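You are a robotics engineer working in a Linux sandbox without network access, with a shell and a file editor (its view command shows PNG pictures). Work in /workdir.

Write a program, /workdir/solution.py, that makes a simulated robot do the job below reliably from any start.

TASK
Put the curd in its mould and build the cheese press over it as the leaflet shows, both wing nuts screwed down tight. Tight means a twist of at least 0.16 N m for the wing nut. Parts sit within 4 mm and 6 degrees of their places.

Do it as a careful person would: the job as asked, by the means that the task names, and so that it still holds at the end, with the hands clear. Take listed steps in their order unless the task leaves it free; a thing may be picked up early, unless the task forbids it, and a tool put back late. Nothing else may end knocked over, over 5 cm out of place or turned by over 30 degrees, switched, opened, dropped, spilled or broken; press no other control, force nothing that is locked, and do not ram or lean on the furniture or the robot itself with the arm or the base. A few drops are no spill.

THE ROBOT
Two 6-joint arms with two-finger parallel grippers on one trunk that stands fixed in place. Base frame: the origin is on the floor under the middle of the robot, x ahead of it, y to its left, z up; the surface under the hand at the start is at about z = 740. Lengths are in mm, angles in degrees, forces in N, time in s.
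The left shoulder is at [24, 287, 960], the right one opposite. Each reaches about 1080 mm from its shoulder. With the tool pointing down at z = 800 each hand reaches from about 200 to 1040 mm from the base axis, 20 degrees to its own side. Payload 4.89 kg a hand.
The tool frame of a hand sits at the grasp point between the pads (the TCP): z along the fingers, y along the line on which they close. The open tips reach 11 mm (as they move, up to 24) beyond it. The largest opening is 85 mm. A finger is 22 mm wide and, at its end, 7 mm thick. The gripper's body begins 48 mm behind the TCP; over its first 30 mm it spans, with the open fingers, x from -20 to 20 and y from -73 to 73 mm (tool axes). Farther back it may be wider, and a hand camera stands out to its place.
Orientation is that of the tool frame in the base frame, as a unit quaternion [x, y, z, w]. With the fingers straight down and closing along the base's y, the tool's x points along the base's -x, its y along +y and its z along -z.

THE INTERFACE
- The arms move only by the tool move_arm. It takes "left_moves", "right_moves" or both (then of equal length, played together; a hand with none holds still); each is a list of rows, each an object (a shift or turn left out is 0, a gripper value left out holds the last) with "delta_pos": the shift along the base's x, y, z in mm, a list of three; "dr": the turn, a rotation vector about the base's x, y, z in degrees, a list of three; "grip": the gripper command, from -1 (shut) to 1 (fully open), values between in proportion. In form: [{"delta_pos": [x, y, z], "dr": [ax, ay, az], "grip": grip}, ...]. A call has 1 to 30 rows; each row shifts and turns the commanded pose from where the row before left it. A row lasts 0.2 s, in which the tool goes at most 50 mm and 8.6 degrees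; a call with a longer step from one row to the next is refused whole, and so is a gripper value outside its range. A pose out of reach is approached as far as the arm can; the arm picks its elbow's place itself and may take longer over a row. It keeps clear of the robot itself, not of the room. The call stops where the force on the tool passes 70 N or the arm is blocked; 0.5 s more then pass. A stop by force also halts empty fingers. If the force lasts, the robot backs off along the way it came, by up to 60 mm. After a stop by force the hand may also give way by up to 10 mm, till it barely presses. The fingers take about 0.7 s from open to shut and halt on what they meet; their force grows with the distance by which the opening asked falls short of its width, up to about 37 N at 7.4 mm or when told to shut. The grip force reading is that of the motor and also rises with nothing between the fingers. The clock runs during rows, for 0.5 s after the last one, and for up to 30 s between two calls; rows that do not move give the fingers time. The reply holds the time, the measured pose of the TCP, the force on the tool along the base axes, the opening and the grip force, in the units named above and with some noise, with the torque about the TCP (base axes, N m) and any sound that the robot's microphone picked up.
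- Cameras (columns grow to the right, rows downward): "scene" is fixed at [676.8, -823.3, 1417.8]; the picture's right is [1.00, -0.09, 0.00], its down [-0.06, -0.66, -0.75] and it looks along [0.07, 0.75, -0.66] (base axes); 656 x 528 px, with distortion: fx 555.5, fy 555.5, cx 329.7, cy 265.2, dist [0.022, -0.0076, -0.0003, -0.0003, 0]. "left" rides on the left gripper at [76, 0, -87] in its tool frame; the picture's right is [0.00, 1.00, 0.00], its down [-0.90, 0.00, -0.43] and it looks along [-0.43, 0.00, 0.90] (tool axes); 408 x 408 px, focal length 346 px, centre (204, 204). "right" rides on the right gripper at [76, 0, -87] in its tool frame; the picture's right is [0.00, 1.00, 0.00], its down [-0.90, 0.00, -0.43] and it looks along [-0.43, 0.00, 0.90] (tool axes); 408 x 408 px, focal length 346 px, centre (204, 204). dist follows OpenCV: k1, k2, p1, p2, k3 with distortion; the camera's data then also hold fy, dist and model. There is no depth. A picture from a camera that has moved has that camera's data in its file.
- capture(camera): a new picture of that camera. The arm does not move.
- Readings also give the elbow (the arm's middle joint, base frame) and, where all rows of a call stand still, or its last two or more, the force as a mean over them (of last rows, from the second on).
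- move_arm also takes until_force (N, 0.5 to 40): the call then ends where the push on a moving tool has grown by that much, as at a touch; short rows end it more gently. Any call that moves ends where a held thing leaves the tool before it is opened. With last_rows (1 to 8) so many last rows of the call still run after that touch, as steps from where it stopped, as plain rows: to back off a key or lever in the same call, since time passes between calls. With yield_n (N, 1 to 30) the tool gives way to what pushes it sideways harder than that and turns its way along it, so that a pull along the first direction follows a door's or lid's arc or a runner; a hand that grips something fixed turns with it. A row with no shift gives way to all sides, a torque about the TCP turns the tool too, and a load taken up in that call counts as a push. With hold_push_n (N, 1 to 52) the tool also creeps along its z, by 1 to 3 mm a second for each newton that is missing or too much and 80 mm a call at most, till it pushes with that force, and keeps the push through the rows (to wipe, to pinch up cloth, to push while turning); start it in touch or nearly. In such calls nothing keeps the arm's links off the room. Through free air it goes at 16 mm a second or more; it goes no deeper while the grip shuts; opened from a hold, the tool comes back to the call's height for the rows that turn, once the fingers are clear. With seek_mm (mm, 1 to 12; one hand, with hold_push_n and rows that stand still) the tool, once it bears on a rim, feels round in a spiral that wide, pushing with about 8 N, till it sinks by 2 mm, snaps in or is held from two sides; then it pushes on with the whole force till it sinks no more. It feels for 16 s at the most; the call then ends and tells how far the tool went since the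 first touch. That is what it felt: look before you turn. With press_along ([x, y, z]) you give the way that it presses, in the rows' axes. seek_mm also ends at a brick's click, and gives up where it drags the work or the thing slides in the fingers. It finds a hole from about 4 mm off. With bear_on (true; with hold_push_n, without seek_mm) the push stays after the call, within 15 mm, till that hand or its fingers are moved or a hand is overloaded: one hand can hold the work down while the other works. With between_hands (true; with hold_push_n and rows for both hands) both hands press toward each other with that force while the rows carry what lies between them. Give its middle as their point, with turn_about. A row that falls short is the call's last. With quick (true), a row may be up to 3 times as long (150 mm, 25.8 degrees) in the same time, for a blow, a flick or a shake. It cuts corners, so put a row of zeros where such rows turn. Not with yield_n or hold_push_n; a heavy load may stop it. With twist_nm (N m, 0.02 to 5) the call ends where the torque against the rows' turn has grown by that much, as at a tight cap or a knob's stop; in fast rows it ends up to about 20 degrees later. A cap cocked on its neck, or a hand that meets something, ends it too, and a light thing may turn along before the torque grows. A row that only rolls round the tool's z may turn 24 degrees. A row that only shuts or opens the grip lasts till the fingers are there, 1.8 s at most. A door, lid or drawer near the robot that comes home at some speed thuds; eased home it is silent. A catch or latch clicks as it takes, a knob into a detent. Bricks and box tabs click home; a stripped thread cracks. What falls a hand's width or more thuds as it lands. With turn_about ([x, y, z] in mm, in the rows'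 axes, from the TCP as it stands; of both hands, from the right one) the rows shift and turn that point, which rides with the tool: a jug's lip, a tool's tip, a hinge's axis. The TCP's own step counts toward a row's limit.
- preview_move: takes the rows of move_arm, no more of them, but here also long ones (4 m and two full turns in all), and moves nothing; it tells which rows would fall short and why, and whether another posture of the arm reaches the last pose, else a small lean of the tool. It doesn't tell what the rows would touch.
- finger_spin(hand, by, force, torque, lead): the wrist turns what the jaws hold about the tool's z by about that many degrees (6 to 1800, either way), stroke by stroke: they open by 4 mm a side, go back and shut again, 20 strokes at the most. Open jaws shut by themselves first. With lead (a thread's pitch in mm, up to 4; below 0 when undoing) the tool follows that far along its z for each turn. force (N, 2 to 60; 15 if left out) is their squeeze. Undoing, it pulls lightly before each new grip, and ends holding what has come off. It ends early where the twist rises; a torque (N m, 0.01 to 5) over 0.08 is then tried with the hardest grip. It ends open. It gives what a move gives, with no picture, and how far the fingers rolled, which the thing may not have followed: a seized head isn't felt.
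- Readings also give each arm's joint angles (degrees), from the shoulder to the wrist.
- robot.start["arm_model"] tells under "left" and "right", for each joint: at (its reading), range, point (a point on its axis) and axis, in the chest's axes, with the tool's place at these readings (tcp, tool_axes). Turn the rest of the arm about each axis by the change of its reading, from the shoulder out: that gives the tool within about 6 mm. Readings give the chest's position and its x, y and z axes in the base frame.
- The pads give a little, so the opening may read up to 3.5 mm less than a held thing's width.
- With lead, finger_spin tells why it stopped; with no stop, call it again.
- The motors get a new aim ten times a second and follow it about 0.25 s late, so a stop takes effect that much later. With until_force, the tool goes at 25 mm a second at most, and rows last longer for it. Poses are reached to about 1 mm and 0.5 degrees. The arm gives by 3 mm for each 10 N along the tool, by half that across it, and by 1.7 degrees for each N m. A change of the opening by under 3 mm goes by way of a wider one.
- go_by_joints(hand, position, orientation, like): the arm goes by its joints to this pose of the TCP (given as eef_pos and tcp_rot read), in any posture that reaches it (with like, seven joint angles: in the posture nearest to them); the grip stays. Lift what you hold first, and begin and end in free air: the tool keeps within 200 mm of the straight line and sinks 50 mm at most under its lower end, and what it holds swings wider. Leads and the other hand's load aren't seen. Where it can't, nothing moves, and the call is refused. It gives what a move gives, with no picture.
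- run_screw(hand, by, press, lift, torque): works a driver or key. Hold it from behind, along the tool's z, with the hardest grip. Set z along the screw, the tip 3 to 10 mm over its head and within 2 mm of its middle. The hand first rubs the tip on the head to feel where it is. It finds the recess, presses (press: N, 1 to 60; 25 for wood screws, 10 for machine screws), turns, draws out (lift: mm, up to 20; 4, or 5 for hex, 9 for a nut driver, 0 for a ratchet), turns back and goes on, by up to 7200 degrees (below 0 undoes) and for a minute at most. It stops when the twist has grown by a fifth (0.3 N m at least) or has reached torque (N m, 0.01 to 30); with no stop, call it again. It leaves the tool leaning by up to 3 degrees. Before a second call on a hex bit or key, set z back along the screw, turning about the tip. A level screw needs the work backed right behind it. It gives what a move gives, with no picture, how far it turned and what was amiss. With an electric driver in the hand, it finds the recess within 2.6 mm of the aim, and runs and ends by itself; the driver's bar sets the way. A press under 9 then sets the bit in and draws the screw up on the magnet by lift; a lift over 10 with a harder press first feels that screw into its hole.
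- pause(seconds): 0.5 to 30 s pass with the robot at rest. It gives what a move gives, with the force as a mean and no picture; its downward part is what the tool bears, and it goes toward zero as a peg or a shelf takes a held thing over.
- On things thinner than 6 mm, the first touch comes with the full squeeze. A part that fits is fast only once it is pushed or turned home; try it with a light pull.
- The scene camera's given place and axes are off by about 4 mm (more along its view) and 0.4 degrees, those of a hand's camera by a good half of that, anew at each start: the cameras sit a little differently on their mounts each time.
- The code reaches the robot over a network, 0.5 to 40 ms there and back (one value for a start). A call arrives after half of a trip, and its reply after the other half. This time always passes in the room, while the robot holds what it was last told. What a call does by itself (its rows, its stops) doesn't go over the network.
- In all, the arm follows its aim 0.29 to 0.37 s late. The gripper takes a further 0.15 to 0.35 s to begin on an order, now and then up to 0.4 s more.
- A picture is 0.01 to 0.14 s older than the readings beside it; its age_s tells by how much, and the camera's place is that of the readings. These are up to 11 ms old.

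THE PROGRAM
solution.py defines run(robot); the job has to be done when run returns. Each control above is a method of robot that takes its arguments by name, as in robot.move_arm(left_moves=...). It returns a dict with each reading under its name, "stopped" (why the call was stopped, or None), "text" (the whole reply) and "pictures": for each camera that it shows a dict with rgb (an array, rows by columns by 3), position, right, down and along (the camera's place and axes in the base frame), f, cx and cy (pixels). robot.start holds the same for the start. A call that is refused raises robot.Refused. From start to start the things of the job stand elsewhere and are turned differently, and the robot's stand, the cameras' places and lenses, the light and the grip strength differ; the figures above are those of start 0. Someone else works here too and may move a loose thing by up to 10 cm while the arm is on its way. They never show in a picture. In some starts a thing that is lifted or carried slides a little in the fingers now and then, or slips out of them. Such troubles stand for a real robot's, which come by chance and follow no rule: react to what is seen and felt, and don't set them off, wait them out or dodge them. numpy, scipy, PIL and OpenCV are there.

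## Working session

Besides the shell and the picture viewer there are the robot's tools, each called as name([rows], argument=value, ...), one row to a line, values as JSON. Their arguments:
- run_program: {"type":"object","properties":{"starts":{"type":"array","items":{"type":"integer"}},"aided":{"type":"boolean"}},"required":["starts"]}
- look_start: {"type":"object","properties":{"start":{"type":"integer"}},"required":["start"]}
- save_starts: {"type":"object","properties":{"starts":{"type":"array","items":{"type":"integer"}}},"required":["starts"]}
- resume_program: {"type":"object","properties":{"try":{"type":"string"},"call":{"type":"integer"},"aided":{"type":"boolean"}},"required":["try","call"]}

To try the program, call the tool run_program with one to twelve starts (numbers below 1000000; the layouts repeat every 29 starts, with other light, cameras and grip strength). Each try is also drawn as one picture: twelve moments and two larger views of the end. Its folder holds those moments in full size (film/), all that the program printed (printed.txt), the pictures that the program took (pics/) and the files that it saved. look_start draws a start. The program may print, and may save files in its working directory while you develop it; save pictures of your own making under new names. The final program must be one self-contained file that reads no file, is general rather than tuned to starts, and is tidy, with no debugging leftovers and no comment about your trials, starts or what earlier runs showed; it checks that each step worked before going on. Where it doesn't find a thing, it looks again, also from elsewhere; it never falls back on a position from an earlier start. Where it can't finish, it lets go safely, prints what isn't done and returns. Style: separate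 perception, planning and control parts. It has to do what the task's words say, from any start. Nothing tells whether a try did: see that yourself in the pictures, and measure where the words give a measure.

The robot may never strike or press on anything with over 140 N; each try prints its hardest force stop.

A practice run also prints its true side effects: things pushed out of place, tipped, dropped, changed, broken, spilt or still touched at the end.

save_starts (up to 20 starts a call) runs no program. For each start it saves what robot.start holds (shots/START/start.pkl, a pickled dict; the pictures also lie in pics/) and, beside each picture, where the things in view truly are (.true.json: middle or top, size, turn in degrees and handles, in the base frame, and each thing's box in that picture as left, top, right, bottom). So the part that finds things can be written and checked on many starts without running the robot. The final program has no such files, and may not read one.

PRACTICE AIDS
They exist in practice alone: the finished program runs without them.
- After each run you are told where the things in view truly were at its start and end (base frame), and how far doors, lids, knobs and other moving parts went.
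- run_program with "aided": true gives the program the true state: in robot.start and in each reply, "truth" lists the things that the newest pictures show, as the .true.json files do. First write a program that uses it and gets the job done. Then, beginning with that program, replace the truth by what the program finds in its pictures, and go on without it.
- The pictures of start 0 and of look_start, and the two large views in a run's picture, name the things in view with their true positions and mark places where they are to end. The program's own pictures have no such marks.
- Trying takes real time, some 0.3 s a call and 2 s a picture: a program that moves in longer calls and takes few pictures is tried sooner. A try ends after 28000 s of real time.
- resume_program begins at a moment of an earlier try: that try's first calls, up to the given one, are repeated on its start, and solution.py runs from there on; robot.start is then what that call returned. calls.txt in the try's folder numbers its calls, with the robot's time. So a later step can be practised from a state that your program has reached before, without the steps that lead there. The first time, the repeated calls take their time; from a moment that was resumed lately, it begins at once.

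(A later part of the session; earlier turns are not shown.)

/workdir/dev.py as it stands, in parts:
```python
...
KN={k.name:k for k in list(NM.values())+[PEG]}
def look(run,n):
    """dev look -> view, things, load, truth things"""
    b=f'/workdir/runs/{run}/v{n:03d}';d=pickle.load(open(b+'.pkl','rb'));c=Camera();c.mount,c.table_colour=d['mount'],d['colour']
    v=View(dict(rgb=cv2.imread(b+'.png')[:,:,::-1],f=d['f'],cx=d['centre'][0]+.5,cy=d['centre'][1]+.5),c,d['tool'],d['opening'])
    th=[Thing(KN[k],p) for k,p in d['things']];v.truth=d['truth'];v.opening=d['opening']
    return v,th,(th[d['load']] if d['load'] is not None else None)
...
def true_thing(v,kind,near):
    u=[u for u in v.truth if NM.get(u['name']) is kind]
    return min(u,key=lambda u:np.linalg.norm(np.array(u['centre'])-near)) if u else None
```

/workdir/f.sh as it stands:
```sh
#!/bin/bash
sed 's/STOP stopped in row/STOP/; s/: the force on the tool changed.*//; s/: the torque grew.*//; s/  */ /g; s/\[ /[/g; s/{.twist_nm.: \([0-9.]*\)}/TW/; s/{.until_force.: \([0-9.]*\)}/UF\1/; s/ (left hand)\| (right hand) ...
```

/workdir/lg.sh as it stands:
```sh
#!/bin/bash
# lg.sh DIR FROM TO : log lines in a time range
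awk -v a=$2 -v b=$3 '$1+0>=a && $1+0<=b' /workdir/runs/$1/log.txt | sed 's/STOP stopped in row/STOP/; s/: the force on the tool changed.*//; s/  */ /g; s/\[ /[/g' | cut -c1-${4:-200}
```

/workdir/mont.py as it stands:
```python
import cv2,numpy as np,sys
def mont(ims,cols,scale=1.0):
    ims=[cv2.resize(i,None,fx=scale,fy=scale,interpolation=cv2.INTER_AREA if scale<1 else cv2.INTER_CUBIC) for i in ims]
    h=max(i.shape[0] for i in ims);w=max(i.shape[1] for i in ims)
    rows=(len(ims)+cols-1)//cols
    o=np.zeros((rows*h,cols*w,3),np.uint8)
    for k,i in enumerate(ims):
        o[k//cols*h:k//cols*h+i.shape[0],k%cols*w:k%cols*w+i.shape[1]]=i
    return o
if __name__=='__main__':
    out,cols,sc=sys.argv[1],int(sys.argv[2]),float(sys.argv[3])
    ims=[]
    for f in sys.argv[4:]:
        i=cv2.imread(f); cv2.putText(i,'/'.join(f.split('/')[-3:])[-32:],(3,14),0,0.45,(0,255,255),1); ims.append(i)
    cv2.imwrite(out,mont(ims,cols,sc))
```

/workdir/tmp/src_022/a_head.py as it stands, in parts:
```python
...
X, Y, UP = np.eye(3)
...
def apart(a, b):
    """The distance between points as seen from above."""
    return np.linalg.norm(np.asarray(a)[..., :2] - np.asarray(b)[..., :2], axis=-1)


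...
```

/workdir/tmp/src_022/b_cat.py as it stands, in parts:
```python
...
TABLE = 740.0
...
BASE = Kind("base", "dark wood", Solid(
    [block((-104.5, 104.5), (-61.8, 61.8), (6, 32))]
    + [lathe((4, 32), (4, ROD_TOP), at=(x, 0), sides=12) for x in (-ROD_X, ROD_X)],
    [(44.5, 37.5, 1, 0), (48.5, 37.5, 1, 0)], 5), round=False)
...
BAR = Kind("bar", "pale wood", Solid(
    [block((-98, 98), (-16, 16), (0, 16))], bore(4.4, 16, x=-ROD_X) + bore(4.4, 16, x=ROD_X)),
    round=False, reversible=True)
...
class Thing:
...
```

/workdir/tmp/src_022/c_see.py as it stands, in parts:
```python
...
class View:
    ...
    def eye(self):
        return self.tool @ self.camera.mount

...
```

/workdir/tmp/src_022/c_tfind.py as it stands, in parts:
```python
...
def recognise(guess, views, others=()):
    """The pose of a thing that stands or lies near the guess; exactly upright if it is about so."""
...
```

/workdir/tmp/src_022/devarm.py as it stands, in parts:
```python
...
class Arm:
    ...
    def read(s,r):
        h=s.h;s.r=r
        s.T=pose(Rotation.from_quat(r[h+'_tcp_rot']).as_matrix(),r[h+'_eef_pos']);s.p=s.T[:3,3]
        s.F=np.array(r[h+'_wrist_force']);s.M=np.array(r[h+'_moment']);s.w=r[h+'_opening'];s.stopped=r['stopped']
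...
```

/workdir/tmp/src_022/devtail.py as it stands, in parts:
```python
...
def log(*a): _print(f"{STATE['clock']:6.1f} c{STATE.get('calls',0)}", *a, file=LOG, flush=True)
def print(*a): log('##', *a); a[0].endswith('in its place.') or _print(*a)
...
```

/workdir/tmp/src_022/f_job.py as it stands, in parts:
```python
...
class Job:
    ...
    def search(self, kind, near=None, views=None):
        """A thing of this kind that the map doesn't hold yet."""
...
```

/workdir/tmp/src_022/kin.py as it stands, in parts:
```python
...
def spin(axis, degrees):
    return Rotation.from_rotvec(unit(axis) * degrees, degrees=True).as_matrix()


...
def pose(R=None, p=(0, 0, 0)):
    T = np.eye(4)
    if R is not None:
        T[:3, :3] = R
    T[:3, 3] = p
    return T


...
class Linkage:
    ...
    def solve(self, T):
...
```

View /workdir/tmp/a.png

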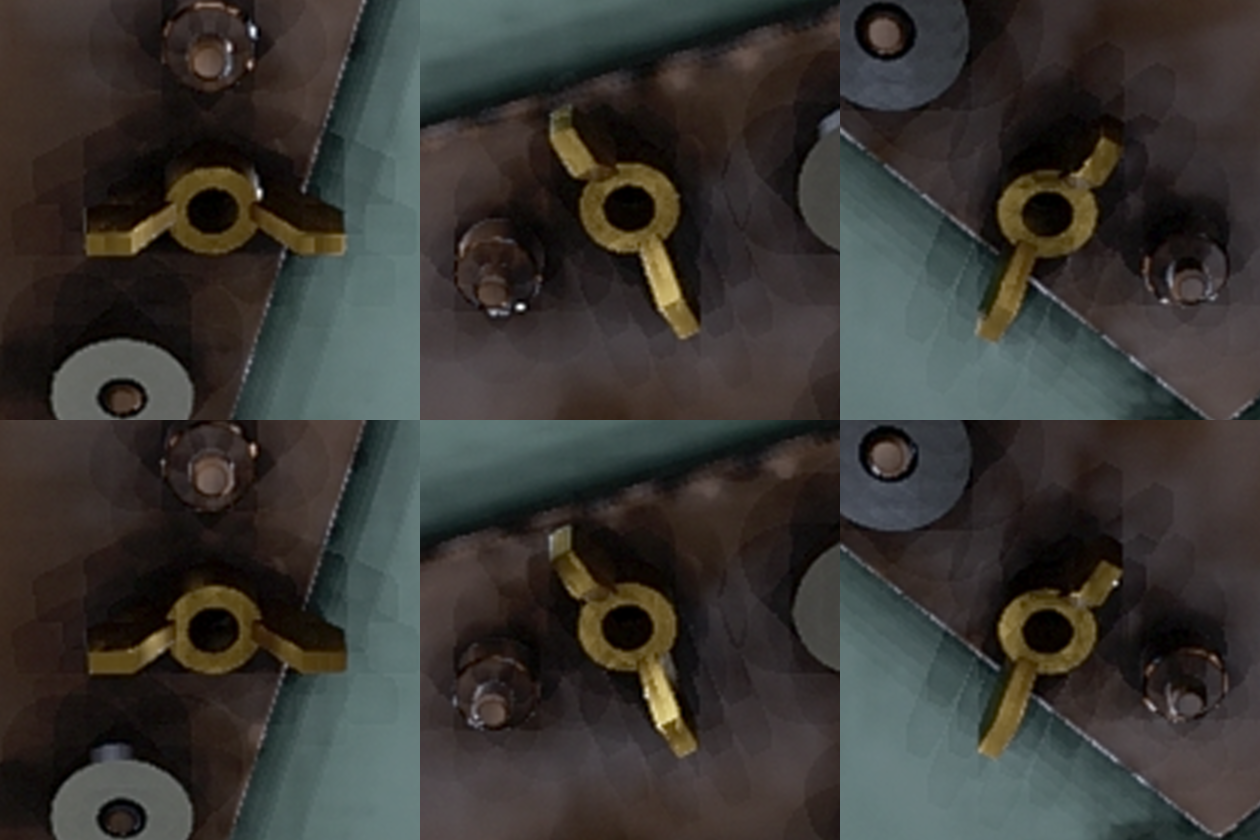

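```bash
cd /workdir && cat > tmp/rg.py <<'E'
"""regression of recognise on recorded inspections: rg.py OUT part nparts [kind]"""
exec(open('dev.py').read())
def cases():
    for f in sorted(glob.glob('/workdir/runs/0[12][0-9]_start*/log.txt')):
        run=f.split('/')[-2]
        if run<'018': continue
        kind=None
        for l in open(f):
            m=re.search(r'> inspect (.*)',l)
            if m: kind=m.group(1).strip();ns=[]
            m=re.search(r'look v(\d+)',l)
            if m and kind: ns.append(int(m.group(1)))
            if ' recognise ' in l and kind:
                yield run,kind,ns,l;kind=None
if __name__=='__main__':
  out,part,n=sys.argv[1],int(sys.argv[2]),int(sys.argv[3]);res={}
  for i,(run,kind,ns,l) in enumerate([c for c in cases() if len(sys.argv)<5 or c[1] in sys.argv[4:]]):
    if i%n!=part or len(ns)<2: continue
    L=[look(run,k) for k in ns];V=[x[0] for x in L];th=L[-1][1];K=KN[kind]
    A=sum(np.eye(3)-np.outer(v.eye[:3,2],v.eye[:3,2]) for v in V);b=sum((np.eye(3)-np.outer(v.eye[:3,2],v.eye[:3,2]))@v.eye[:3,3] for v in V);p=np.linalg.solve(A,b)
    u=true_thing(V[-1],K,p)
    real=u is not None and apart(u['centre'],p)<30
    o=p-K.solid.middle
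    if o[2]<TABLE+7: o[2]=TABLE
    yaw=u['yaw'] if real and K in(BAR,BASE) else 0
    t0=time.time();t=recognise(Thing(K,pose(spin(UP,yaw),o)),V,th)
    res[run,ns[0]]=dict(kind=kind,real=real,u=u,pose=t.pose,q=t.quality,mid=t.middle,tilt=t.tilt,t=time.time()-t0,ns=ns)
  pickle.dump(res,open(f'tmp/{out}{part}.pkl','wb'))
E
export OMP_NUM_THREADS=1 OPENBLAS_NUM_THREADS=1; python3 -c "
import sys;sys.argv=['x'];__name__='x'
exec(open('tmp/rg.py').read())
import collections;print(collections.Counter(c[1] for c in cases()))"
(python3 tmp/rg.py old 0 2 > tmp/rg0.txt 2>&1 &); (python3 tmp/rg.py old 1 2 > tmp/rg1.txt 2>&1 &)
grep -v "^ *[0-9.]* c[0-9]*    [lr] n" runs/024_start202/log.txt | awk '$1>900' | ./f.sh 150 | grep -v "look\|> inspect\|> lay_out\|> fill" | head -90
```

```text
Counter({'wing nut': 200, 'spring': 152, 'washer': 59, 'bar': 37, 'pan': 30, 'mould': 29, 'follower': 24, 'curd': 15, 'pusher': 6})
 904.0 c486 ## The washer has slipped from the fingers.
 907.9 c489 > search washer 
 946.3 c508 recognise 1.3s washer q0.85 [714.1 -203.5 753.3] z750.8 tilt0.4 yaw-140.3 | err[0.1 -0.5 1.3] foot750.0 tilt180 yaw119.0
 946.3 c508 > pinch washer w25/44 lean0
 962.6 c513 refit washer q0.79 [713.9 -203.5 753.3] z750.8 tilt0.4 yaw-140.3 | err[-0.1 -0.5 1.3] foot750.0 tilt180 yaw119.0
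 967.4 c517 refit washer q0.81 [714. -203.5 753.3] z750.8 tilt0.4 yaw-140.3 | err[-0. -0.5 1.3] foot750.0 tilt180 yaw119.0
 973.7 c521 ## The washer did not sit right in the fingers.
 973.7 c521 > search washer 
1012.4 c541 recognise 1.1s washer q0.80 [717.8 -195.7 752.5] z750.0 tilt0.0 yaw-40.7 | err[-0.2 0.3 0.5] foot750.0 tilt180 yaw115.0
1012.4 c541 > pinch washer w25/44 lean0
1028.3 c546 refit washer q0.80 [718.3 -195.8 752.5] z750.0 tilt0.0 yaw-40.7 | err[0.3 0.2 0.5] foot750.0 tilt180 yaw115.0
1034.8 c552 refit washer q0.81 [718.2 -195.8 752.5] z750.0 tilt0.0 yaw-40.7 | err[0.2 0.2 0.5] foot750.0 tilt180 yaw115.0
1042.3 c557 ## The washer did not sit right in the fingers.
1042.3 c557 > search washer 
1082.1 c577 recognise 1.2s washer q0.86 [719.9 -192.3 753.3] z750.8 tilt0.1 yaw169.3 | err[-0.1 -0.3 1.3] foot750.0 tilt180 yaw115.0
1082.1 c577 > pinch washer w25/44 lean0
1098.2 c582 refit washer q0.80 [720.1 -192.5 753.3] z750.8 tilt0.1 yaw169.3 | err[0.1 -0.5 1.3] foot750.0 tilt180 yaw115.0
1102.2 c585 refit washer q0.81 [719.6 -192.3 753.3] z750.8 tilt0.1 yaw169.3 | err[-0.4 -0.3 1.3] foot750.0 tilt180 yaw115.0
1108.1 c589 ## The washer did not sit right in the fingers.
1108.1 c589 > search washer 
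1148.3 c609 recognise 1.2s washer q0.86 [718.9 -193.7 753.4] z750.9 tilt0.2 yaw-90.9 | err[-0.1 0.3 1.4] foot750.0 tilt180 yaw115.0
1148.3 c609 > pinch washer w25/35 lean0
1164.8 c614 refit washer q0.84 [719. -193.8 753.4] z750.9 tilt0.2 yaw-90.9 | err[0. 0.2 1.4] foot750.0 tilt180 yaw115.0
1168.7 c617 refit washer q0.85 [719. -194. 753.4] z750.9 tilt0.2 yaw-90.9 | err[0. 0. 1.4] foot750.0 tilt180 yaw115.0
1179.3 c621 ## The washer did not sit right in the fingers.
1179.3 c621 > search washer 
1219.4 c641 recognise 1.2s washer q0.86 [715.6 -196. 753.2] z750.7 tilt0.4 yaw-107.3 | err[-0.4 -0. 1.2] foot750.0 tilt180 yaw115.0
1219.4 c641 > pinch washer w25/44 lean0
1236.0 c646 refit washer q0.81 [715.6 -195.8 753.2] z750.7 tilt0.4 yaw-107.3 | err[-0.4 0.2 1.2] foot750.0 tilt180 yaw115.0
1241.7 c651 refit washer q0.82 [715.6 -195.9 753.2] z750.7 tilt0.4 yaw-107.3 | err[-0.4 0.1 1.2] foot750.0 tilt180 yaw115.0
1247.3 c655 > put_on washer
1255.1 c657 ## The washer has slipped from the fingers.
1259.0 c660 > search washer 
1304.0 c680 recognise 1.1s washer q0.15 [529.3 312.5 755.5] z754.6 tilt68.0 yaw29.5 | err[-254.7 347.5 -20.5] foot774.0 tilt0 yaw-38.0
1340.2 c692 recognise 1.2s washer q0.48 [852.8 212.7 759.4] z758.0 tilt56.7 yaw-78.9 | err[68.8 247.7 -16.6] foot774.0 tilt0 yaw-38.0
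1340.2 c692 > pinch washer w25/44 lean4
1361.8 c697 refit washer q0.56 [852.4 212.3 759.7] z758.4 tilt58.3 yaw-77.9 | err[68.4 247.3 -16.3] foot774.0 tilt0 yaw-38.0
1365.8 c700 refit washer q0.35 [853. 213.8 758.5] z757.1 tilt56.1 yaw-79.3 | err[69. 248.8 -17.5] foot774.0 tilt0 yaw-38.0
1372.0 c704 ## The washer did not sit right in the fingers.
1372.0 c704 > search washer 
1411.4 c723 recognise 1.2s washer q0.10 [764. -169.1 751.2] z750.2 tilt66.6 yaw0.1 | err[-20. -134.1 -24.8] foot774.0 tilt0 yaw-38.0
1433.8 c733 recognise 1.1s washer q0.45 [1032.7 -109.2 752.2] z751.0 tilt62.0 yaw106.7 | err[248.7 -74.2 -23.8] foot774.0 tilt0 yaw-38.0
1460.9 c744 recognise 1.3s washer q0.44 [883.9 204.6 750.8] z749.3 tilt51.4 yaw71.4 | err[99.9 239.6 -25.2] foot774.0 tilt0 yaw-38.0
1460.9 c744 > sweep 
1522.7 c780 recognise 1.2s washer q0.25 [874.8 88.9 754.9] z753.8 tilt64.4 yaw-124.3 | err[90.8 123.9 -21.1] foot774.0 tilt0 yaw-38.0
1548.4 c790 recognise 1.1s washer q0.49 [786.2 -34.4 772.8] z770.6 tilt25.0 yaw24.9 | err[2.2 0.6 -3.2] foot774.0 tilt0 yaw-38.0
1565.3 c799 recognise 1.2s washer q0.58 [784.1 -34.4 776. ] z773.8 tilt28.7 yaw1.9 | err[0.1 0.6 0. ] foot774.0 tilt0 yaw-38.0
1565.3 c799 > pinch washer w25/44 lean31
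1588.1 c804 refit washer q0.42 [784.3 -34.4 776.2] z774.0 tilt28.5 yaw1.8 | err[0.3 0.6 0.2] foot774.0 tilt0 yaw-38.0
1592.9 c808 refit washer q0.47 [784.3 -34.6 776. ] z773.9 tilt28.9 yaw2.1 | err[0.3 0.4 0. ] foot774.0 tilt0 yaw-38.0
1600.3 c812 ## The washer did not sit right in the fingers.
1600.3 c812 > search washer 
1638.7 c832 recognise 1.3s washer q0.53 [780. -28.9 771.3] z769.8 tilt52.8 yaw62.9 | err[-2. 2.1 -4.7] foot774.0 tilt0 yaw-37.0
1664.3 c842 recognise 1.1s washer q0.40 [807.4 139.1 769.8] z768.7 tilt63.7 yaw-169.4 | err[25.4 170.1 -6.2] foot774.0 tilt0 yaw-37.0
1685.3 c851 recognise 1.1s washer q0.48 [834.4 302.3 751.7] z750.8 tilt68.2 yaw-109.9 | err[52.4 333.3 -24.3] foot774.0 tilt0 yaw-37.0
1685.3 c851 > sweep 
1747.8 c887 recognise 1.3s washer q0.28 [872.2 109.6 748.8] z747.7 tilt64.0 yaw116.5 | err[90.2 140.6 -27.2] foot774.0 tilt0 yaw-37.0
1773.4 c897 recognise 1.1s washer q0.54 [780. -29.8 771.7] z770.1 tilt50.4 yaw49.0 | err[-2. 1.2 -4.3] foot774.0 tilt0 yaw-37.0
1798.0 c907 recognise 1.1s washer q0.39 [871.1 106.2 753.5] z753.1 tilt81.4 yaw96.7 | err[89.1 137.2 -22.5] foot774.0 tilt0 yaw-37.0
1798.0 c907 > sweep 
1859.7 c942 recognise 1.3s washer q0.19 [872.1 96.5 749.2] z748.2 tilt65.7 yaw93.9 | err[90.1 127.5 -26.8] foot774.0 tilt0 yaw-37.0
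1877.7 c951 recognise 1.1s washer q0.62 [784.7 -26.5 770.5] z768.1 tilt14.3 yaw-13.7 | err[2.7 4.5 -5.5] foot774.0 tilt0 yaw-37.0
1900.9 c961 recognise 1.1s washer q0.46 [791.7 746.1 749.7] z748.5 tilt60.5 yaw-114.4 | err[9.7 777.1 -26.3] foot774.0 tilt0 yaw-37.0
1900.9 c961 > sweep 
1963.9 c996 recognise 1.1s washer q0.43 [1049. -114.3 755.1] z754.1 tilt65.2 yaw-85.0 | err[267. -83.3 -20.9] foot774.0 tilt0 yaw-37.0
1983.5 c1005 recognise 1.2s washer q0.24 [819.5 -43.2 749.8] z748.2 tilt49.9 yaw-69.1 | err[37.5 -12.2 -26.2] foot774.0 tilt0 yaw-37.0
2002.9 c1014 recognise 1.1s washer q0.62 [785.4 -28.9 770.6] z768.6 tilt37.1 yaw-144.4 | err[3.4 2.1 -5.4] foot774.0 tilt0 yaw-37.0
2002.9 c1014 ## The washer lies where no hand can take it.
2002.9 c1014 ## The job has to stop: a step has failed too often.
2002.9 c1014 > finish
2015.8 c1015 ## Not done: fitting a washer, fitting a wing nut, fitting a wing nut, tightening a wing nut, tightening a wing nut.
```

```bash
cd /workdir && ./lg.sh 024_start202 870 1260 | grep -v "look\|recognise\|refit\|> insp\|> lay" | awk '{print}' | ./f.sh 170 | awk '($1<910)||($1>960&&$1<975)||($1>1030&&$1<1043)||($1>1165&&$1<1180)||($1>1236)'
```

```text
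 871.4 c469 r n2 d[0. 0. 4.1] UF6.0 -> [804.7 -16. 969. ] F[-0.6 0.1 -0.5] M[-0.02, -0.01, 0.01] w24.6 g37.0 
 872.6 c470 r n1 d[0. 0. 0.] -> [804.7 -16. 969. ] F[0.7 0.7 -0.7] M[0.03, 0.02, -0.02] w35.6 g0.0 
 874.1 c471 r n4 d[0.2 -0.2 45. ] -> [805. -17.2 1014.2] F[-0.4 1.1 0.3] M[-0.01, -0.03, 0.0] w35.6 g0.0 
 874.1 c471 > check_seated washer washer
 875.1 c473 ## The washer is in its place.
 875.1 c473 > fill washer
 875.1 c473 > pinch washer w25/44 lean0
 881.4 c474 r n25 d[-354.9 -462.8 56.2] a19.1 -> [449.9 -479.3 1069.8] F[-0.6 0.1 -0.4] M[0.01, -0.01, 0.01] w35.6 g0.0 
 888.1 c475 l n30 d[204.4 -604.8 -200. ] a17.0 -> [654.8 -127.8 869.8] F[0.2 0.6 0.9] M[0.01, 0.04, 0.01] w44.1 g0.0 
 890.0 c476 l n6 d[27.9 -82.5 -43. ] a2.3 -> [682.3 -209.8 826.1] F[0. 0. -0.4] M[0.02, -0.01, -0.04] w44.1 g0.1 
 893.9 c479 l n11 d[0.8 -0.1 -43. ] a0.2 UF5 -> [683.2 -208.5 782.9] F[-0.1 0.5 0. ] M[0.02, 0.0, 0.03] w44.1 g0.0 
 895.8 c482 l n1 d[-0. -0.8 -1.5] a0.1 -> [683.3 -209.6 781.3] F[-1.3 -0.3 0.5] M[0.02, -0.01, 0.0] w44.1 g0.1 
 898.3 c483 l n7 d[0. 0. 0.] -> [683.4 -209.7 781.4] F[-0.6 -0.8 -0.4] M[-0.03, -0.02, -0.01] w24.3 g37.0 
 899.7 c484 l n4 d[0. 0. 15.] UF9.0 -> [683.6 -210.6 796.5] F[0.6 0.1 -1.1] M[0.02, -0.04, -0.01] w24.3 g36.3 
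 899.7 c484 > put_on washer
 902.5 c485 l n23 d[121.8 349.8 209.8] a29.3 -> [721.2 -108.7 897.1] F[0.5 -0.1 -0.7] M[0.02, 0.08, 0.01] w0.1 g28.2 STOP 11: the held thing left the tool; the commanded 
 904.0 c486 ## The washer has slipped from the fingers.
 906.5 c488 l n1 d[0. 0. 0.] -> [720.7 -109.3 897.8] F[0.2 0.2 -0.7] M[-0.01, -0.01, 0.04] w44.0 g0.0 
 907.9 c489 l n4 d[-0.2 0.2 45. ] -> [720.7 -108.6 941.8] F[-1.2 -0.6 -0.3] M[-0.03, 0.03, -0.01] w44.0 g0.0 
 907.9 c489 > search washer 
 961.5 c511 l n6 d[31.7 -82.1 -58.8] a2.4 -> [714.5 -204.7 821.9] F[-0.1 0. -0.5] M[0.01, -0.01, 0.01] w44.0 g0.0 
 963.5 c514 l n1 d[-0.4 0.6 -0.4] a0.1 -> [714.3 -203.7 821.2] F[0.6 -0.3 0.1] M[-0.01, 0.0, -0.02] w44.0 g0.0 
 966.3 c515 l n11 d[-0.2 0.1 -42.6] a0.2 UF5 -> [714.5 -203.4 778.3] F[-0.5 0.3 -0.1] M[0.02, 0.0, -0.01] w44.0 g0.1 
 968.3 c518 l n1 d[-0.3 -0.1 -1.3] a0.2 -> [714.5 -203.5 777.4] F[0.5 0.8 -0.7] M[-0.01, -0.02, -0.02] w44.0 g0.0 
 970.6 c519 l n7 d[0. 0. 0.] -> [714.4 -203.8 779. ] F[0.4 -0.3 1.6] M[-0.02, 0.01, 0.0] w0.1 g30.4 STOP 7: the held thing left the tool; the commanded pose is now the me
 972.3 c520 l n1 d[0. 0. 0.] -> [714.5 -203.7 779.3] F[-0.7 0.4 -1.1] M[0.03, 0.05, -0.03] w44.4 g0.0 
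 973.7 c521 l n4 d[-0.1 -0.2 45. ] -> [714.3 -203.3 823.4] F[0.6 -0.4 -0.4] M[0.02, 0.01, -0.01] w44.4 g0.1 
 973.7 c521 ## The washer did not sit right in the fingers.
 973.7 c521 > search washer 
1030.1 c548 l n1 d[-0.1 -0.7 0. ] a0.2 -> [717.5 -196.6 820.4] F[-0.1 0.3 0.4] M[0.05, 0.02, -0.03] w44.4 g0.0 
1030.9 c549 l n1 d[0.2 0.7 0.3] a0.2 -> [717.3 -196.3 820.2] F[0. -0.3 0. ] M[0.02, -0.03, 0.03] w44.4 g0.0 
1033.8 c550 l n11 d[0.5 0.6 -42.4] a0.3 UF5 -> [717.1 -195. 777. ] F[0.4 0.4 0.9] M[0.0, -0.03, 0.0] w44.4 g0.0 
1035.7 c553 l n1 d[0.4 -0.5 -1. ] a0.3 -> [717.1 -195. 776.3] F[-0.2 0.5 -0.1] M[-0.01, -0.01, 0.01] w44.4 g0.1 
1036.5 c554 l n1 d[0.5 -0.5 -0.3] a0.3 -> [717.5 -196.2 776.3] F[0.2 0.4 0.7] M[-0.02, 0.0, -0.03] w44.4 g0.0 
1039.4 c555 l n7 d[0. 0. 0.] -> [717.3 -196.7 778.9] F[0.3 0.6 1. ] M[-0.01, 0.0, -0.02] w0.0 g29.6 STOP 7: the held thing left the tool; the commanded pose is now the me
1040.8 c556 l n1 d[0. 0. 0.] -> [717.1 -197. 778.9] F[-0.7 0. -0.5] M[0.02, 0.01, -0.01] w43.7 g0.1 
1042.3 c557 l n4 d[-0. -0.2 45. ] -> [717.5 -196.6 823.2] F[-0.4 0.4 -0.4] M[0.02, -0.03, -0.02] w43.7 g0.1 
1042.3 c557 ## The washer did not sit right in the fingers.
1042.3 c557 > search washer 
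1167.7 c615 l n11 d[0.4 0.3 -42.3] a0.4 UF5 -> [719.3 -195.4 779.1] F[0.3 0. -0.4] M[-0.01, 0.01, -0.04] w34.8 g0.0 
1169.6 c618 l n1 d[-0.3 1.2 -1.8] a0.1 -> [719.1 -194.3 777.1] F[0.1 0.4 -0.3] M[-0.02, 0.03, 0.02] w34.8 g0.1 
1176.5 c619 l n5 d[0. 0. 0.] -> [719.2 -194. 778.6] F[-0.7 -0.6 4.7] M[0.02, -0.01, 0.04] w0.1 g17.0 
1177.9 c620 l n1 d[0. 0. 0.] -> [719. -194. 776.6] F[-0.8 0.3 -0.5] M[-0.03, 0.0, -0.02] w34.9 g0.1 
1179.3 c621 l n4 d[0. 0. 45.] -> [718.2 -194. 822. ] F[0.2 0.4 -0.4] M[0.04, -0.01, 0.03] w34.9 g0.1 
1179.3 c621 ## The washer did not sit right in the fingers.
1179.3 c621 > search washer 
1237.0 c647 l n1 d[-0.6 0.7 -0.3] a0.3 -> [716. -197.7 821.9] F[-0.6 0.6 -1. ] M[-0.03, -0.04, 0.0] w44.2 g0.1 
1237.8 c648 l n1 d[-0.2 0.9 -0.3] a0.1 -> [715.8 -196.5 820.4] F[-0.8 -0.1 0. ] M[0.01, 0.0, -0.02] w44.2 g0.0 
1240.6 c649 l n11 d[-0.1 0.3 -41.9] a0.1 UF5 -> [715.3 -197.1 780.1] F[1.1 0.3 -0.3] M[0.01, -0.01, -0.01] w44.2 g0.0 
1242.6 c652 l n1 d[0.3 0.6 -2.7] a0.1 -> [715.3 -197.3 777. ] F[0.4 -0.3 0.1] M[-0.02, 0.0, -0.01] w44.2 g0.0 
1243.4 c653 l n1 d[0.3 0.8 -0.4] a0.1 -> [715.9 -196.2 776.8] F[-0.4 0. 0.2] M[0.03, -0.01, 0.02] w44.2 g0.0 
1245.8 c654 l n7 d[0. 0. 0.] -> [715.7 -196.1 776.7] F[-0.5 -0.4 0.4] M[0.0, 0.0, -0.01] w24.5 g34.1 
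1247.3 c655 l n4 d[0. 0. 15.] UF9.0 -> [716.5 -195.7 791.8] F[-0.3 -1.2 -0.3] M[0.03, 0.02, 0.03] w24.5 g33.2 
1247.3 c655 > put_on washer
1253.6 c656 l n30 d[54.3 205.6 220. ] a114.9 -> [760.4 -24. 1011.7] F[-0.2 0. 1.5] M[-0.02, 0.0, 0.03] w0.0 g30.7 STOP 28: the held thing left the tool; the commanded pos
1255.1 c657 ## The washer has slipped from the fingers.
1257.6 c659 l n1 d[0. 0. 0.] -> [760.3 -24.3 1011.8] F[0.3 0.3 0.8] M[0.03, 0.03, -0.02] w44.4 g0.0 
1259.0 c660 l n4 d[0.2 0. 45. ] -> [761.6 -24. 1057.2] F[-0.6 0.9 0.3] M[-0.01, 0.04, 0.0] w44.4 g0.0 
1259.0 c660 > search washer 
```

```bash
cd /workdir && grep -n "##\|> fill\|> set_down\|> slide\|recognise" runs/024_start200/log.txt | ./f.sh 150 | awk -F: '{$1="";print}' | awk '$1>300 && $1<1250' | head -60
```

```text
  318.9 c153 ## The pan is in its place.
  318.9 c153 > fill mould
  358.5 c184 ## The mould is in its place.
  358.5 c184 > fill curd
  382.9 c198 ## The curd has slipped from the fingers.
  421.8 c220 recognise 1.8s curd q0.88 [547.6 -59.9 769.3] z769.1 tilt89.7 yaw-5.0 | err[-0.4 0.1 0.3] foot737.0 tilt90 yaw-5.0
  421.8 c220 > fill curd
  476.1 c232 > set_down 
  485.0 c237 ## The curd has slipped from the fingers.
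  521.2 c258 recognise 1.4s curd q0.75 [582.6 242.6 767.9] z740.9 tilt0.1 yaw64.7 | err[-0.4 -0.4 0.9] foot740.0 tilt180 yaw42.0
  521.2 c258 > fill curd
  598.3 c320 ## The curd would not go into its place.
  601.4 c322 > set_down 
  632.6 c339 recognise 1.6s curd q0.78 [608.4 246.2 767.4] z740.4 tilt0.0 yaw-13.8 | err[0.4 0.2 0.4] foot740.0 tilt180 yaw31.0
  632.6 c339 > fill curd
  707.8 c398 ## The curd would not go into its place.
  710.8 c400 > set_down 
  741.7 c417 recognise 1.5s curd q0.78 [607.7 245.5 768.2] z741.2 tilt0.0 yaw-47.9 | err[-0.3 -0.5 1.2] foot740.0 tilt180 yaw9.0
  741.7 c417 > fill curd
  818.4 c476 ## The curd would not go into its place.
  821.5 c478 > set_down 
  852.2 c495 recognise 1.7s curd q0.79 [608.5 245.5 767.8] z740.8 tilt0.0 yaw-29.9 | err[0.5 0.5 0.8] foot740.0 tilt180 yaw-10.0
  852.2 c495 > fill curd
  931.4 c558 ## The curd would not go into its place.
  934.5 c560 > set_down 
  966.4 c577 recognise 1.4s curd q0.78 [607.4 246.7 767.6] z740.6 tilt0.0 yaw8.6 | err[0.4 -0.3 0.6] foot740.0 tilt180 yaw-12.0
  966.4 c577 > fill curd
 1003.7 c603 ## The curd is in its place.
 1003.7 c603 > fill follower
 1045.9 c632 ## The follower is in its place.
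 1045.9 c632 > fill pusher
 1084.2 c660 ## The pusher is in its place.
 1084.2 c660 > fill bar
 1111.1 c672 > set_down 
 1142.6 c689 recognise 1.3s spring q0.83 [684.2 -381. 754. ] z740.0 tilt0.0 yaw156.5
 1142.6 c689 > fill bar
 1178.4 c711 ## The bar is in its place.
 1178.4 c711 > fill spring
```

```bash
cd /workdir && ./lg.sh 024_start200 535 572 | ./f.sh 165; echo ...; ./lg.sh 024_start200 985 1004 | ./f.sh 165
```

```text
 535.1 c266 l n1 d[0.5 0.1 -2.1] a0.1 -> [582.2 242.7 794.5] F[0.4 0.8 -0.4] M[-0.02, -0.02, -0.03] w76.1 g0.1 
 536.0 c267 l n1 d[0.3 -0. -0.7] a0.1 -> [582.2 242.7 794.5] F[0.6 0.8 0.5] M[0.02, 0.0, -0.02] w76.1 g0.0 
 536.8 c268 l n1 d[0.3 -0. -0.7] a0.1 -> [582. 242.8 793.7] F[0.4 -0.8 0.2] M[-0.04, -0.01, -0.01] w76.1 g0.0 
 539.3 c269 l n7 d[0. 0. 0.] -> [582.1 242.9 794. ] F[-0.3 0.6 0.1] M[0.01, 0.03, 0.0] w56.4 g31.7 
 540.8 c270 l n4 d[0. 0. 15.] UF9.0 -> [581.7 242.8 809.1] F[0.2 -0.1 -2. ] M[0.0, 0.02, -0.04] w56.4 g31.2 
 540.8 c270 > put_on curd
 544.6 c271 l n15 d[107.1 -155.1 119.7] a11.2 -> [688.3 86.7 927.9] F[0. -0.1 -1.1] M[0.05, 0.05, 0.01] w56.4 g32.0 
 545.7 c273 look v068 [688.3 86.7 927.8] F[0. -0.3 -1.3] M[0.03, 0.01, 0.01]
 545.7 c273 refit_held curd q0.85 [688.9 86.5 900.9] z873.9 tilt0.1 yaw-21.8 | err[-0.1 0.5 -0.1] foot873.0 tilt180 yaw31.0
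 545.7 c273 refit base q0.87 [688.8 88.3 852.5] z740.0 tilt0.0 yaw8.1 | err[-1.2 0.3 2.5] foot740.0 tilt0 yaw8.0
 545.7 c273 refit mould q0.34 [690.1 87.8 815. ] z778.0 tilt0.0 yaw-21.6 | err[-3.9 -7.2 0. ] foot778.0 tilt0 yaw-84.0
 547.5 c274 l n5 d[0.4 1.1 -18.9] a0.1 UF3.0 -> [688.9 88.3 909.5] F[0.3 -0.2 -1.4] M[0.01, 0.02, 0.02] w56.4 g30.9 
 548.4 c275 l n1 d[-0.2 -0.3 -0.4] a0.1 -> [689.1 88.6 909.1] F[0.1 -0.3 -0.9] M[-0.01, -0.02, -0.02] w56.4 g31.2 
 549.3 c276 l n1 d[-0.3 -0.5 -0.1] a0.1 -> [689.5 87.7 909.6] F[-0.4 0.2 -2. ] M[-0.02, 0.01, -0.03] w56.4 g31.6 
 550.1 c277 l n1 d[-0.6 0.1 -0.5] a0.1 -> [688.3 87.4 908.8] F[-0.2 0.1 -1.2] M[-0.03, -0.03, -0.02] w56.4 g31.3 
 550.1 c277 > lower curd 
 551.2 c278 l n8 d[0. 0. -31.3] UF3.0 -> [688.3 87.1 905.7] F[-0.1 -0.1 0.8] M[-0.05, -0.02, 0.02] w56.4 g31.4 STOP 3
 553.7 c280 l n8 d[0. 0. -31.8] UF3.0 -> [688.2 87.3 905.7] F[-0.2 -0.2 2. ] M[-0.04, -0.02, 0.02] w56.4 g31.6 STOP 2
 556.3 c283 look v069 [688.2 87.3 905.7] F[0. 0. 1.7] M[-0.03, 0.0, -0.02]
 556.3 c283 refit_held curd q0.86 [688.7 86.9 878.8] z851.8 tilt0.5 yaw-21.8 | err[0.7 -0.1 -0.2] foot851.0 tilt179 yaw31.0
 557.8 c284 l n4 d[0. 0. 15.2] UF9.0 -> [688.8 87.6 921.8] F[0.1 -0.9 -1. ] M[0.01, -0.03, 0.03] w56.4 g30.8 
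 557.8 c284 > put_on curd
 559.7 c285 l n5 d[-0.1 0.2 8.1] a0.4 -> [687.9 87.2 928.7] F[-0.2 0.4 -1.7] M[-0.06, 0.02, -0.03] w56.4 g31.9 
 560.7 c287 look v070 [688. 87.3 928.7] F[0. 0.1 -0.9] M[0.01, 0.02, -0.01]
 560.7 c287 refit_held curd q0.85 [688.6 87.1 901.8] z874.8 tilt0.1 yaw-21.8 | err[0.6 0.1 -0.2] foot874.0 tilt180 yaw31.0
 560.7 c287 refit base q0.88 [689. 88.3 852.5] z740.0 tilt0.0 yaw8.2 | err[-1. 0.3 2.5] foot740.0 tilt0 yaw8.0
 560.7 c287 refit mould q0.29 [690.2 87.7 815. ] z778.0 tilt0.0 yaw-21.6 | err[-3.8 -7.3 0. ] foot778.0 tilt0 yaw-84.0
 562.6 c288 l n5 d[0.7 0.5 -19.8] a0.1 UF3.0 -> [687.9 87.6 909. ] F[-0.3 -0.2 -1.8] M[0.01, 0.03, -0.03] w56.4 g31.4 
 563.5 c289 l n1 d[0.5 0.2 -0.1] a0.1 -> [688. 87.6 908.6] F[-0.4 0.6 -1.4] M[0.01, 0.0, 0.0] w56.4 g31.6 
 564.3 c290 l n1 d[0.5 0.2 0.2] a0.1 -> [689.1 87.9 909. ] F[0.9 -0.6 -1.7] M[-0.04, 0.01, 0.02] w56.4 g31.2 
 564.3 c290 > lower curd 
 565.5 c291 l n8 d[0. 0. -31.5] UF3.0 -> [689.2 87.6 905.9] F[-0.7 0. 1.2] M[-0.01, 0.01, -0.01] w56.4 g31.5 STOP 3
 568.0 c293 l n8 d[0. 0. -31.9] UF3.0 -> [689.1 87.6 905.9] F[-0.4 -0.3 -0.9] M[-0.01, 0.03, 0.0] w56.4 g31.8 STOP 2
 570.5 c296 look v071 [689.1 87.6 906.1] F[0.3 0.2 -1.7] M[0.04, -0.04, -0.02]
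 570.5 c296 refit_held curd q0.85 [689.7 87.1 879.3] z852.3 tilt0.5 yaw-21.8 | err[0.7 0.1 0.3] foot852.0 tilt180 yaw31.0
...
 988.5 c588 l n14 d[80.7 -159.4 120.7] a15.3 -> [686.8 86.3 929.5] F[-0.7 0.6 -1.4] M[-0.02, -0.02, 0.01] w55.7 g29.6 
 989.5 c590 look v124 [686.9 86.5 929.3] F[-0.5 0.2 -0.7] M[0.03, 0.02, -0.04]
 989.5 c590 refit_held curd q0.88 [687.1 86.5 903.2] z876.2 tilt0.3 yaw-21.4 | err[0.1 -0.5 1.2] foot875.0 tilt179 yaw-32.0
 989.5 c590 refit base q0.86 [689. 88. 852.5] z740.0 tilt0.0 yaw8.1 | err[-1. 0. 2.5] foot740.0 tilt0 yaw8.0
 989.5 c590 refit mould q0.35 [690. 87.5 815. ] z778.0 tilt0.0 yaw-21.6 | err[-4. -5.5 0. ] foot778.0 tilt0 yaw-85.0
 991.6 c591 l n6 d[2.2 1.1 -21.2] a0.5 UF3.0 -> [689.7 88.6 907.8] F[-0.1 -0.3 -1.2] M[-0.02, -0.01, 0.0] w55.7 g29.9 
 992.5 c592 l n1 d[-0.4 -0.7 0.2] a0.3 -> [689.9 87.7 908.1] F[-0.6 -0.7 -1.3] M[0.02, 0.0, -0.01] w55.7 g29.8 
 993.4 c593 l n1 d[-0.6 -0.1 0. ] a0.2 -> [689.8 87.5 908.1] F[0.3 0.4 -2. ] M[-0.02, 0.01, 0.0] w55.7 g30.1 
 994.2 c594 l n1 d[-0.5 0.1 0. ] a0.2 -> [688.6 88.1 908.1] F[0.2 -0.5 -0.7] M[-0.01, 0.01, 0.0] w55.7 g29.9 
 995.1 c595 l n1 d[0.3 -0.4 0. ] a0.3 -> [688.7 87.9 908.4] F[-1.1 0.2 -1.9] M[-0.01, -0.01, -0.01] w55.7 g29.9 
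 995.1 c595 > lower curd 
 997.4 c596 l n8 d[0. 0. -30.9] UF3.0 -> [689.1 88.2 877.4] F[-0.2 1.3 -1.2] M[0.03, 0.01, -0.03] w55.7 g29.7 
 998.2 c597 l n1 d[-0. -0.4 0.1] a0.1 -> [687.9 87.8 877.6] F[0.5 1.1 -0.9] M[0.01, 0.0, 0.03] w55.7 g29.8 
 999.1 c598 l n1 d[0.8 -0.1 -0.1] a0.1 -> [689.3 87.2 877.1] F[0. -0.6 -1.8] M[0.02, 0.01, 0.0] w55.7 g29.9 
1000.0 c599 l n1 d[0. 0. -3.1] UF3.0 -> [689.6 87.3 873.7] F[0.1 0.4 -1.6] M[0.0, 0.0, -0.01] w55.7 g29.3 
1001.2 c600 l n1 d[0. 0. 0.] -> [689.6 87.2 873.8] F[0.4 0. 0.6] M[0.01, 0.0, 0.0] w67.2 g0.0 
1002.7 c601 l n4 d[-0.1 0. 45. ] -> [688.4 87.1 917.8] F[-0.8 -0.2 0.7] M[-0.01, -0.01, 0.01] w67.2 g0.0 
1002.7 c601 > check_seated curd curd
1003.7 c603 look v125 [688.4 87.1 917.7] F[-0.1 0.4 0.3] M[-0.01, 0.01, -0.02]
1003.7 c603 refit base q0.88 [688.9 87.8 852.5] z740.0 tilt0.0 yaw8.2 | err[-1.1 -0.2 2.5] foot740.0 tilt0 yaw8.0
1003.7 c603 refit mould q0.69 [689.6 88.6 815. ] z778.0 tilt0.0 yaw-21.6 | err[0.6 -0.4 0. ] foot778.0 tilt0 yaw-85.0
1003.7 c603 > centre_mould
1003.7 c603 ## The curd is in its place.
1003.7 c603 > fill follower
1003.7 c603 > pinch follower w14/33 lean0
```

```bash
cd /workdir && python3 - <<'E'
import re
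for run,pat,a,b in(('024_start207','pan is off',62,0),('024_start205','mould would not',50,0)):
    ts=[float(l.split()[0]) for l in open(f'runs/{run}/log.txt') if pat in l];print(run,ts)
E
./lg.sh 024_start207 270 480 | grep "pan\|##" | ./f.sh 140; ./lg.sh 024_start205 300 420 | grep "refit\|##\|STOP\|recog" | ./f.sh 150 | head -40
```

```text
024_start207 [257.5, 383.6]
024_start205 [275.5]
 272.3 c128 refit pan q0.85 [731.1 46.4 785.8] z775.6 tilt2.6 yaw143.2 | err[0.1 -0.6 -0.2] foot774.0 tilt2 yaw126.0
 284.2 c135 refit_held pan q0.77 [597.4 -11.9 779.7] z769.4 tilt0.3 yaw-17.2 | err[0.4 -0.9 -1.3] foot770.0 tilt1 yaw145.0
 291.6 c140 > inspect pan
 316.2 c150 recognise 1.6s pan q0.71 [599.6 -11.7 750.2] z740.0 tilt0.0 yaw58.7 | err[-0.4 0.3 -0.8] foot740.0 tilt0 yaw146.0
 316.2 c150 > fill pan
 316.2 c150 > pinch pan w4/23 lean27
 325.6 c153 refit pan q0.84 [599.8 -11.4 750.2] z740.0 tilt0.0 yaw58.7 | err[-0.2 0.6 -0.8] foot740.0 tilt0 yaw146.0
 329.5 c156 refit pan q0.82 [599.7 -11.3 750.2] z740.0 tilt0.0 yaw58.7 | err[-0.3 0.7 -0.8] foot740.0 tilt0 yaw146.0
 338.7 c159 > put_on pan
 343.7 c162 refit_held pan q0.64 [730.8 43.1 804.7] z794.4 tilt0.2 yaw54.2 | err[3.8 -1.9 -5.3] foot797.0 tilt3 yaw156.0
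 347.6 c166 > lower pan 
 356.7 c176 > check_seated pan pan
 357.7 c178 refit pan q0.60 [726.9 46.5 784.2] z774.0 tilt0.0 yaw54.6 | err[1.9 -0.5 -2.8] foot773.0 tilt3 yaw156.0
 357.7 c178 > inspect pan
 383.6 c189 recognise 1.4s pan q0.81 [724.4 46.9 786.4] z776.2 tilt2.6 yaw148.5 | err[-0.6 -0.1 -0.6] foot773.0 tilt3 yaw156.0
 383.6 c189 ## The pan is off its place.
 383.6 c189 > fill pan
 383.6 c189 > lay_out pan
 383.6 c189 > pinch pan w4/23 lean24
 403.4 c195 refit pan q0.83 [724.4 47.3 785.9] z775.7 tilt2.7 yaw148.5 | err[-0.6 0.3 -1.1] foot773.0 tilt3 yaw156.0
 408.0 c199 refit pan q0.83 [724.6 47.3 786. ] z775.8 tilt2.7 yaw148.5 | err[-0.4 0.3 -1. ] foot773.0 tilt3 yaw156.0
 423.1 c207 refit_held pan q0.79 [660.4 -490.1 778.9] z768.6 tilt0.5 yaw3.3 | err[0.4 -0.1 -1.1] foot769.0 tilt0 yaw116.0
 430.6 c212 > inspect pan
 447.7 c221 recognise 1.3s pan q0.77 [657.7 -489. 749.5] z739.3 tilt0.0 yaw-0.8 | err[-0.3 0. -1.5] foot740.0 tilt0 yaw116.0
 447.7 c221 > fill pan
 447.7 c221 > pinch pan w4/23 lean27
 456.9 c224 refit pan q0.84 [658. -488.7 749.5] z739.3 tilt0.0 yaw-0.8 | err[-0. 0.3 -1.5] foot740.0 tilt0 yaw116.0
 460.7 c227 refit pan q0.80 [658.2 -488.8 749.5] z739.3 tilt0.0 yaw-0.8 | err[0.2 0.2 -1.5] foot740.0 tilt0 yaw116.0
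 465.4 c230 > put_on pan
 474.4 c234 refit_held pan q0.82 [728.8 44.4 810.3] z800.0 tilt0.2 yaw54.1 | err[0.8 -0.6 -0.7] foot800.0 tilt0 yaw170.0
 478.4 c238 > lower pan 
 310.8 c163 recognise 2.5s mould q0.41 [695.9 288.4 777. ] z740.0 tilt0.0 yaw27.1 | err[-3.1 -1.6 -0. ] foot740.0 tilt0 yaw-88.0
 352.1 c182 recognise 2.4s mould q0.69 [698.4 290.1 777. ] z740.0 tilt0.0 yaw97.3 | err[-0.6 0.1 0. ] foot740.0 tilt0 yaw-88.0
 360.7 c185 refit mould q0.73 [698.5 290.2 777. ] z740.0 tilt0.0 yaw97.3 | err[-0.5 0.2 0. ] foot740.0 tilt0 yaw-88.0
 364.7 c188 refit mould q0.71 [698.9 290.2 777. ] z740.0 tilt0.0 yaw97.3 | err[-0.1 0.2 0. ] foot740.0 tilt0 yaw-88.0
 375.9 c194 refit_held mould q0.74 [705.9 71.7 857.1] z820.1 tilt0.3 yaw-8.3 | err[-0.1 -0.3 1.1] foot819.0 tilt0 yaw-103.0
 375.9 c194 refit base q0.87 [705.4 71.2 852.5] z740.0 tilt0.0 yaw141.4 | err[-0.6 0.2 2.5] foot740.0 tilt0 yaw142.0
 385.1 c202 l n2 d[0. 0. -6.4] UF3.0 -> [705.2 71.1 837.6] F[0.5 0.8 0.4] M[0.03, 0.03, -0.03] w68.7 g30.8 STOP 2
 390.4 c207 refit base q0.86 [705.5 71.1 852.5] z740.0 tilt0.0 yaw141.4 | err[-0.5 0.1 2.5] foot740.0 tilt0 yaw142.0
 390.4 c207 refit mould q0.69 [705.7 70.8 815. ] z778.0 tilt0.0 yaw-8.4 | err[0.7 -0.2 0. ] foot778.0 tilt0 yaw-103.0
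 390.4 c207 ## The mould is in its place.
 397.4 c210 refit curd q0.85 [623.7 486.7 767. ] z740.0 tilt0.0 yaw-9.8 | err[0.7 -0.3 -0. ] foot740.0 tilt0 yaw-31.0
 401.4 c213 refit curd q0.88 [623.6 486.6 767. ] z740.0 tilt0.0 yaw-9.8 | err[0.6 -0.4 0. ] foot740.0 tilt0 yaw-31.0
 414.7 c220 refit_held curd q0.87 [706.3 70.4 903.1] z876.1 tilt0.4 yaw-8.1 | err[0.3 0.4 0.1] foot875.0 tilt1 yaw-59.0
 414.7 c220 refit base q0.84 [705.4 71.3 852.5] z740.0 tilt0.0 yaw141.3 | err[-0.6 0.3 2.5] foot740.0 tilt0 yaw142.0
 414.7 c220 refit mould q0.67 [705.4 71.1 815. ] z778.0 tilt0.0 yaw-8.4 | err[0.4 0.1 0. ] foot778.0 tilt0 yaw-103.0
```

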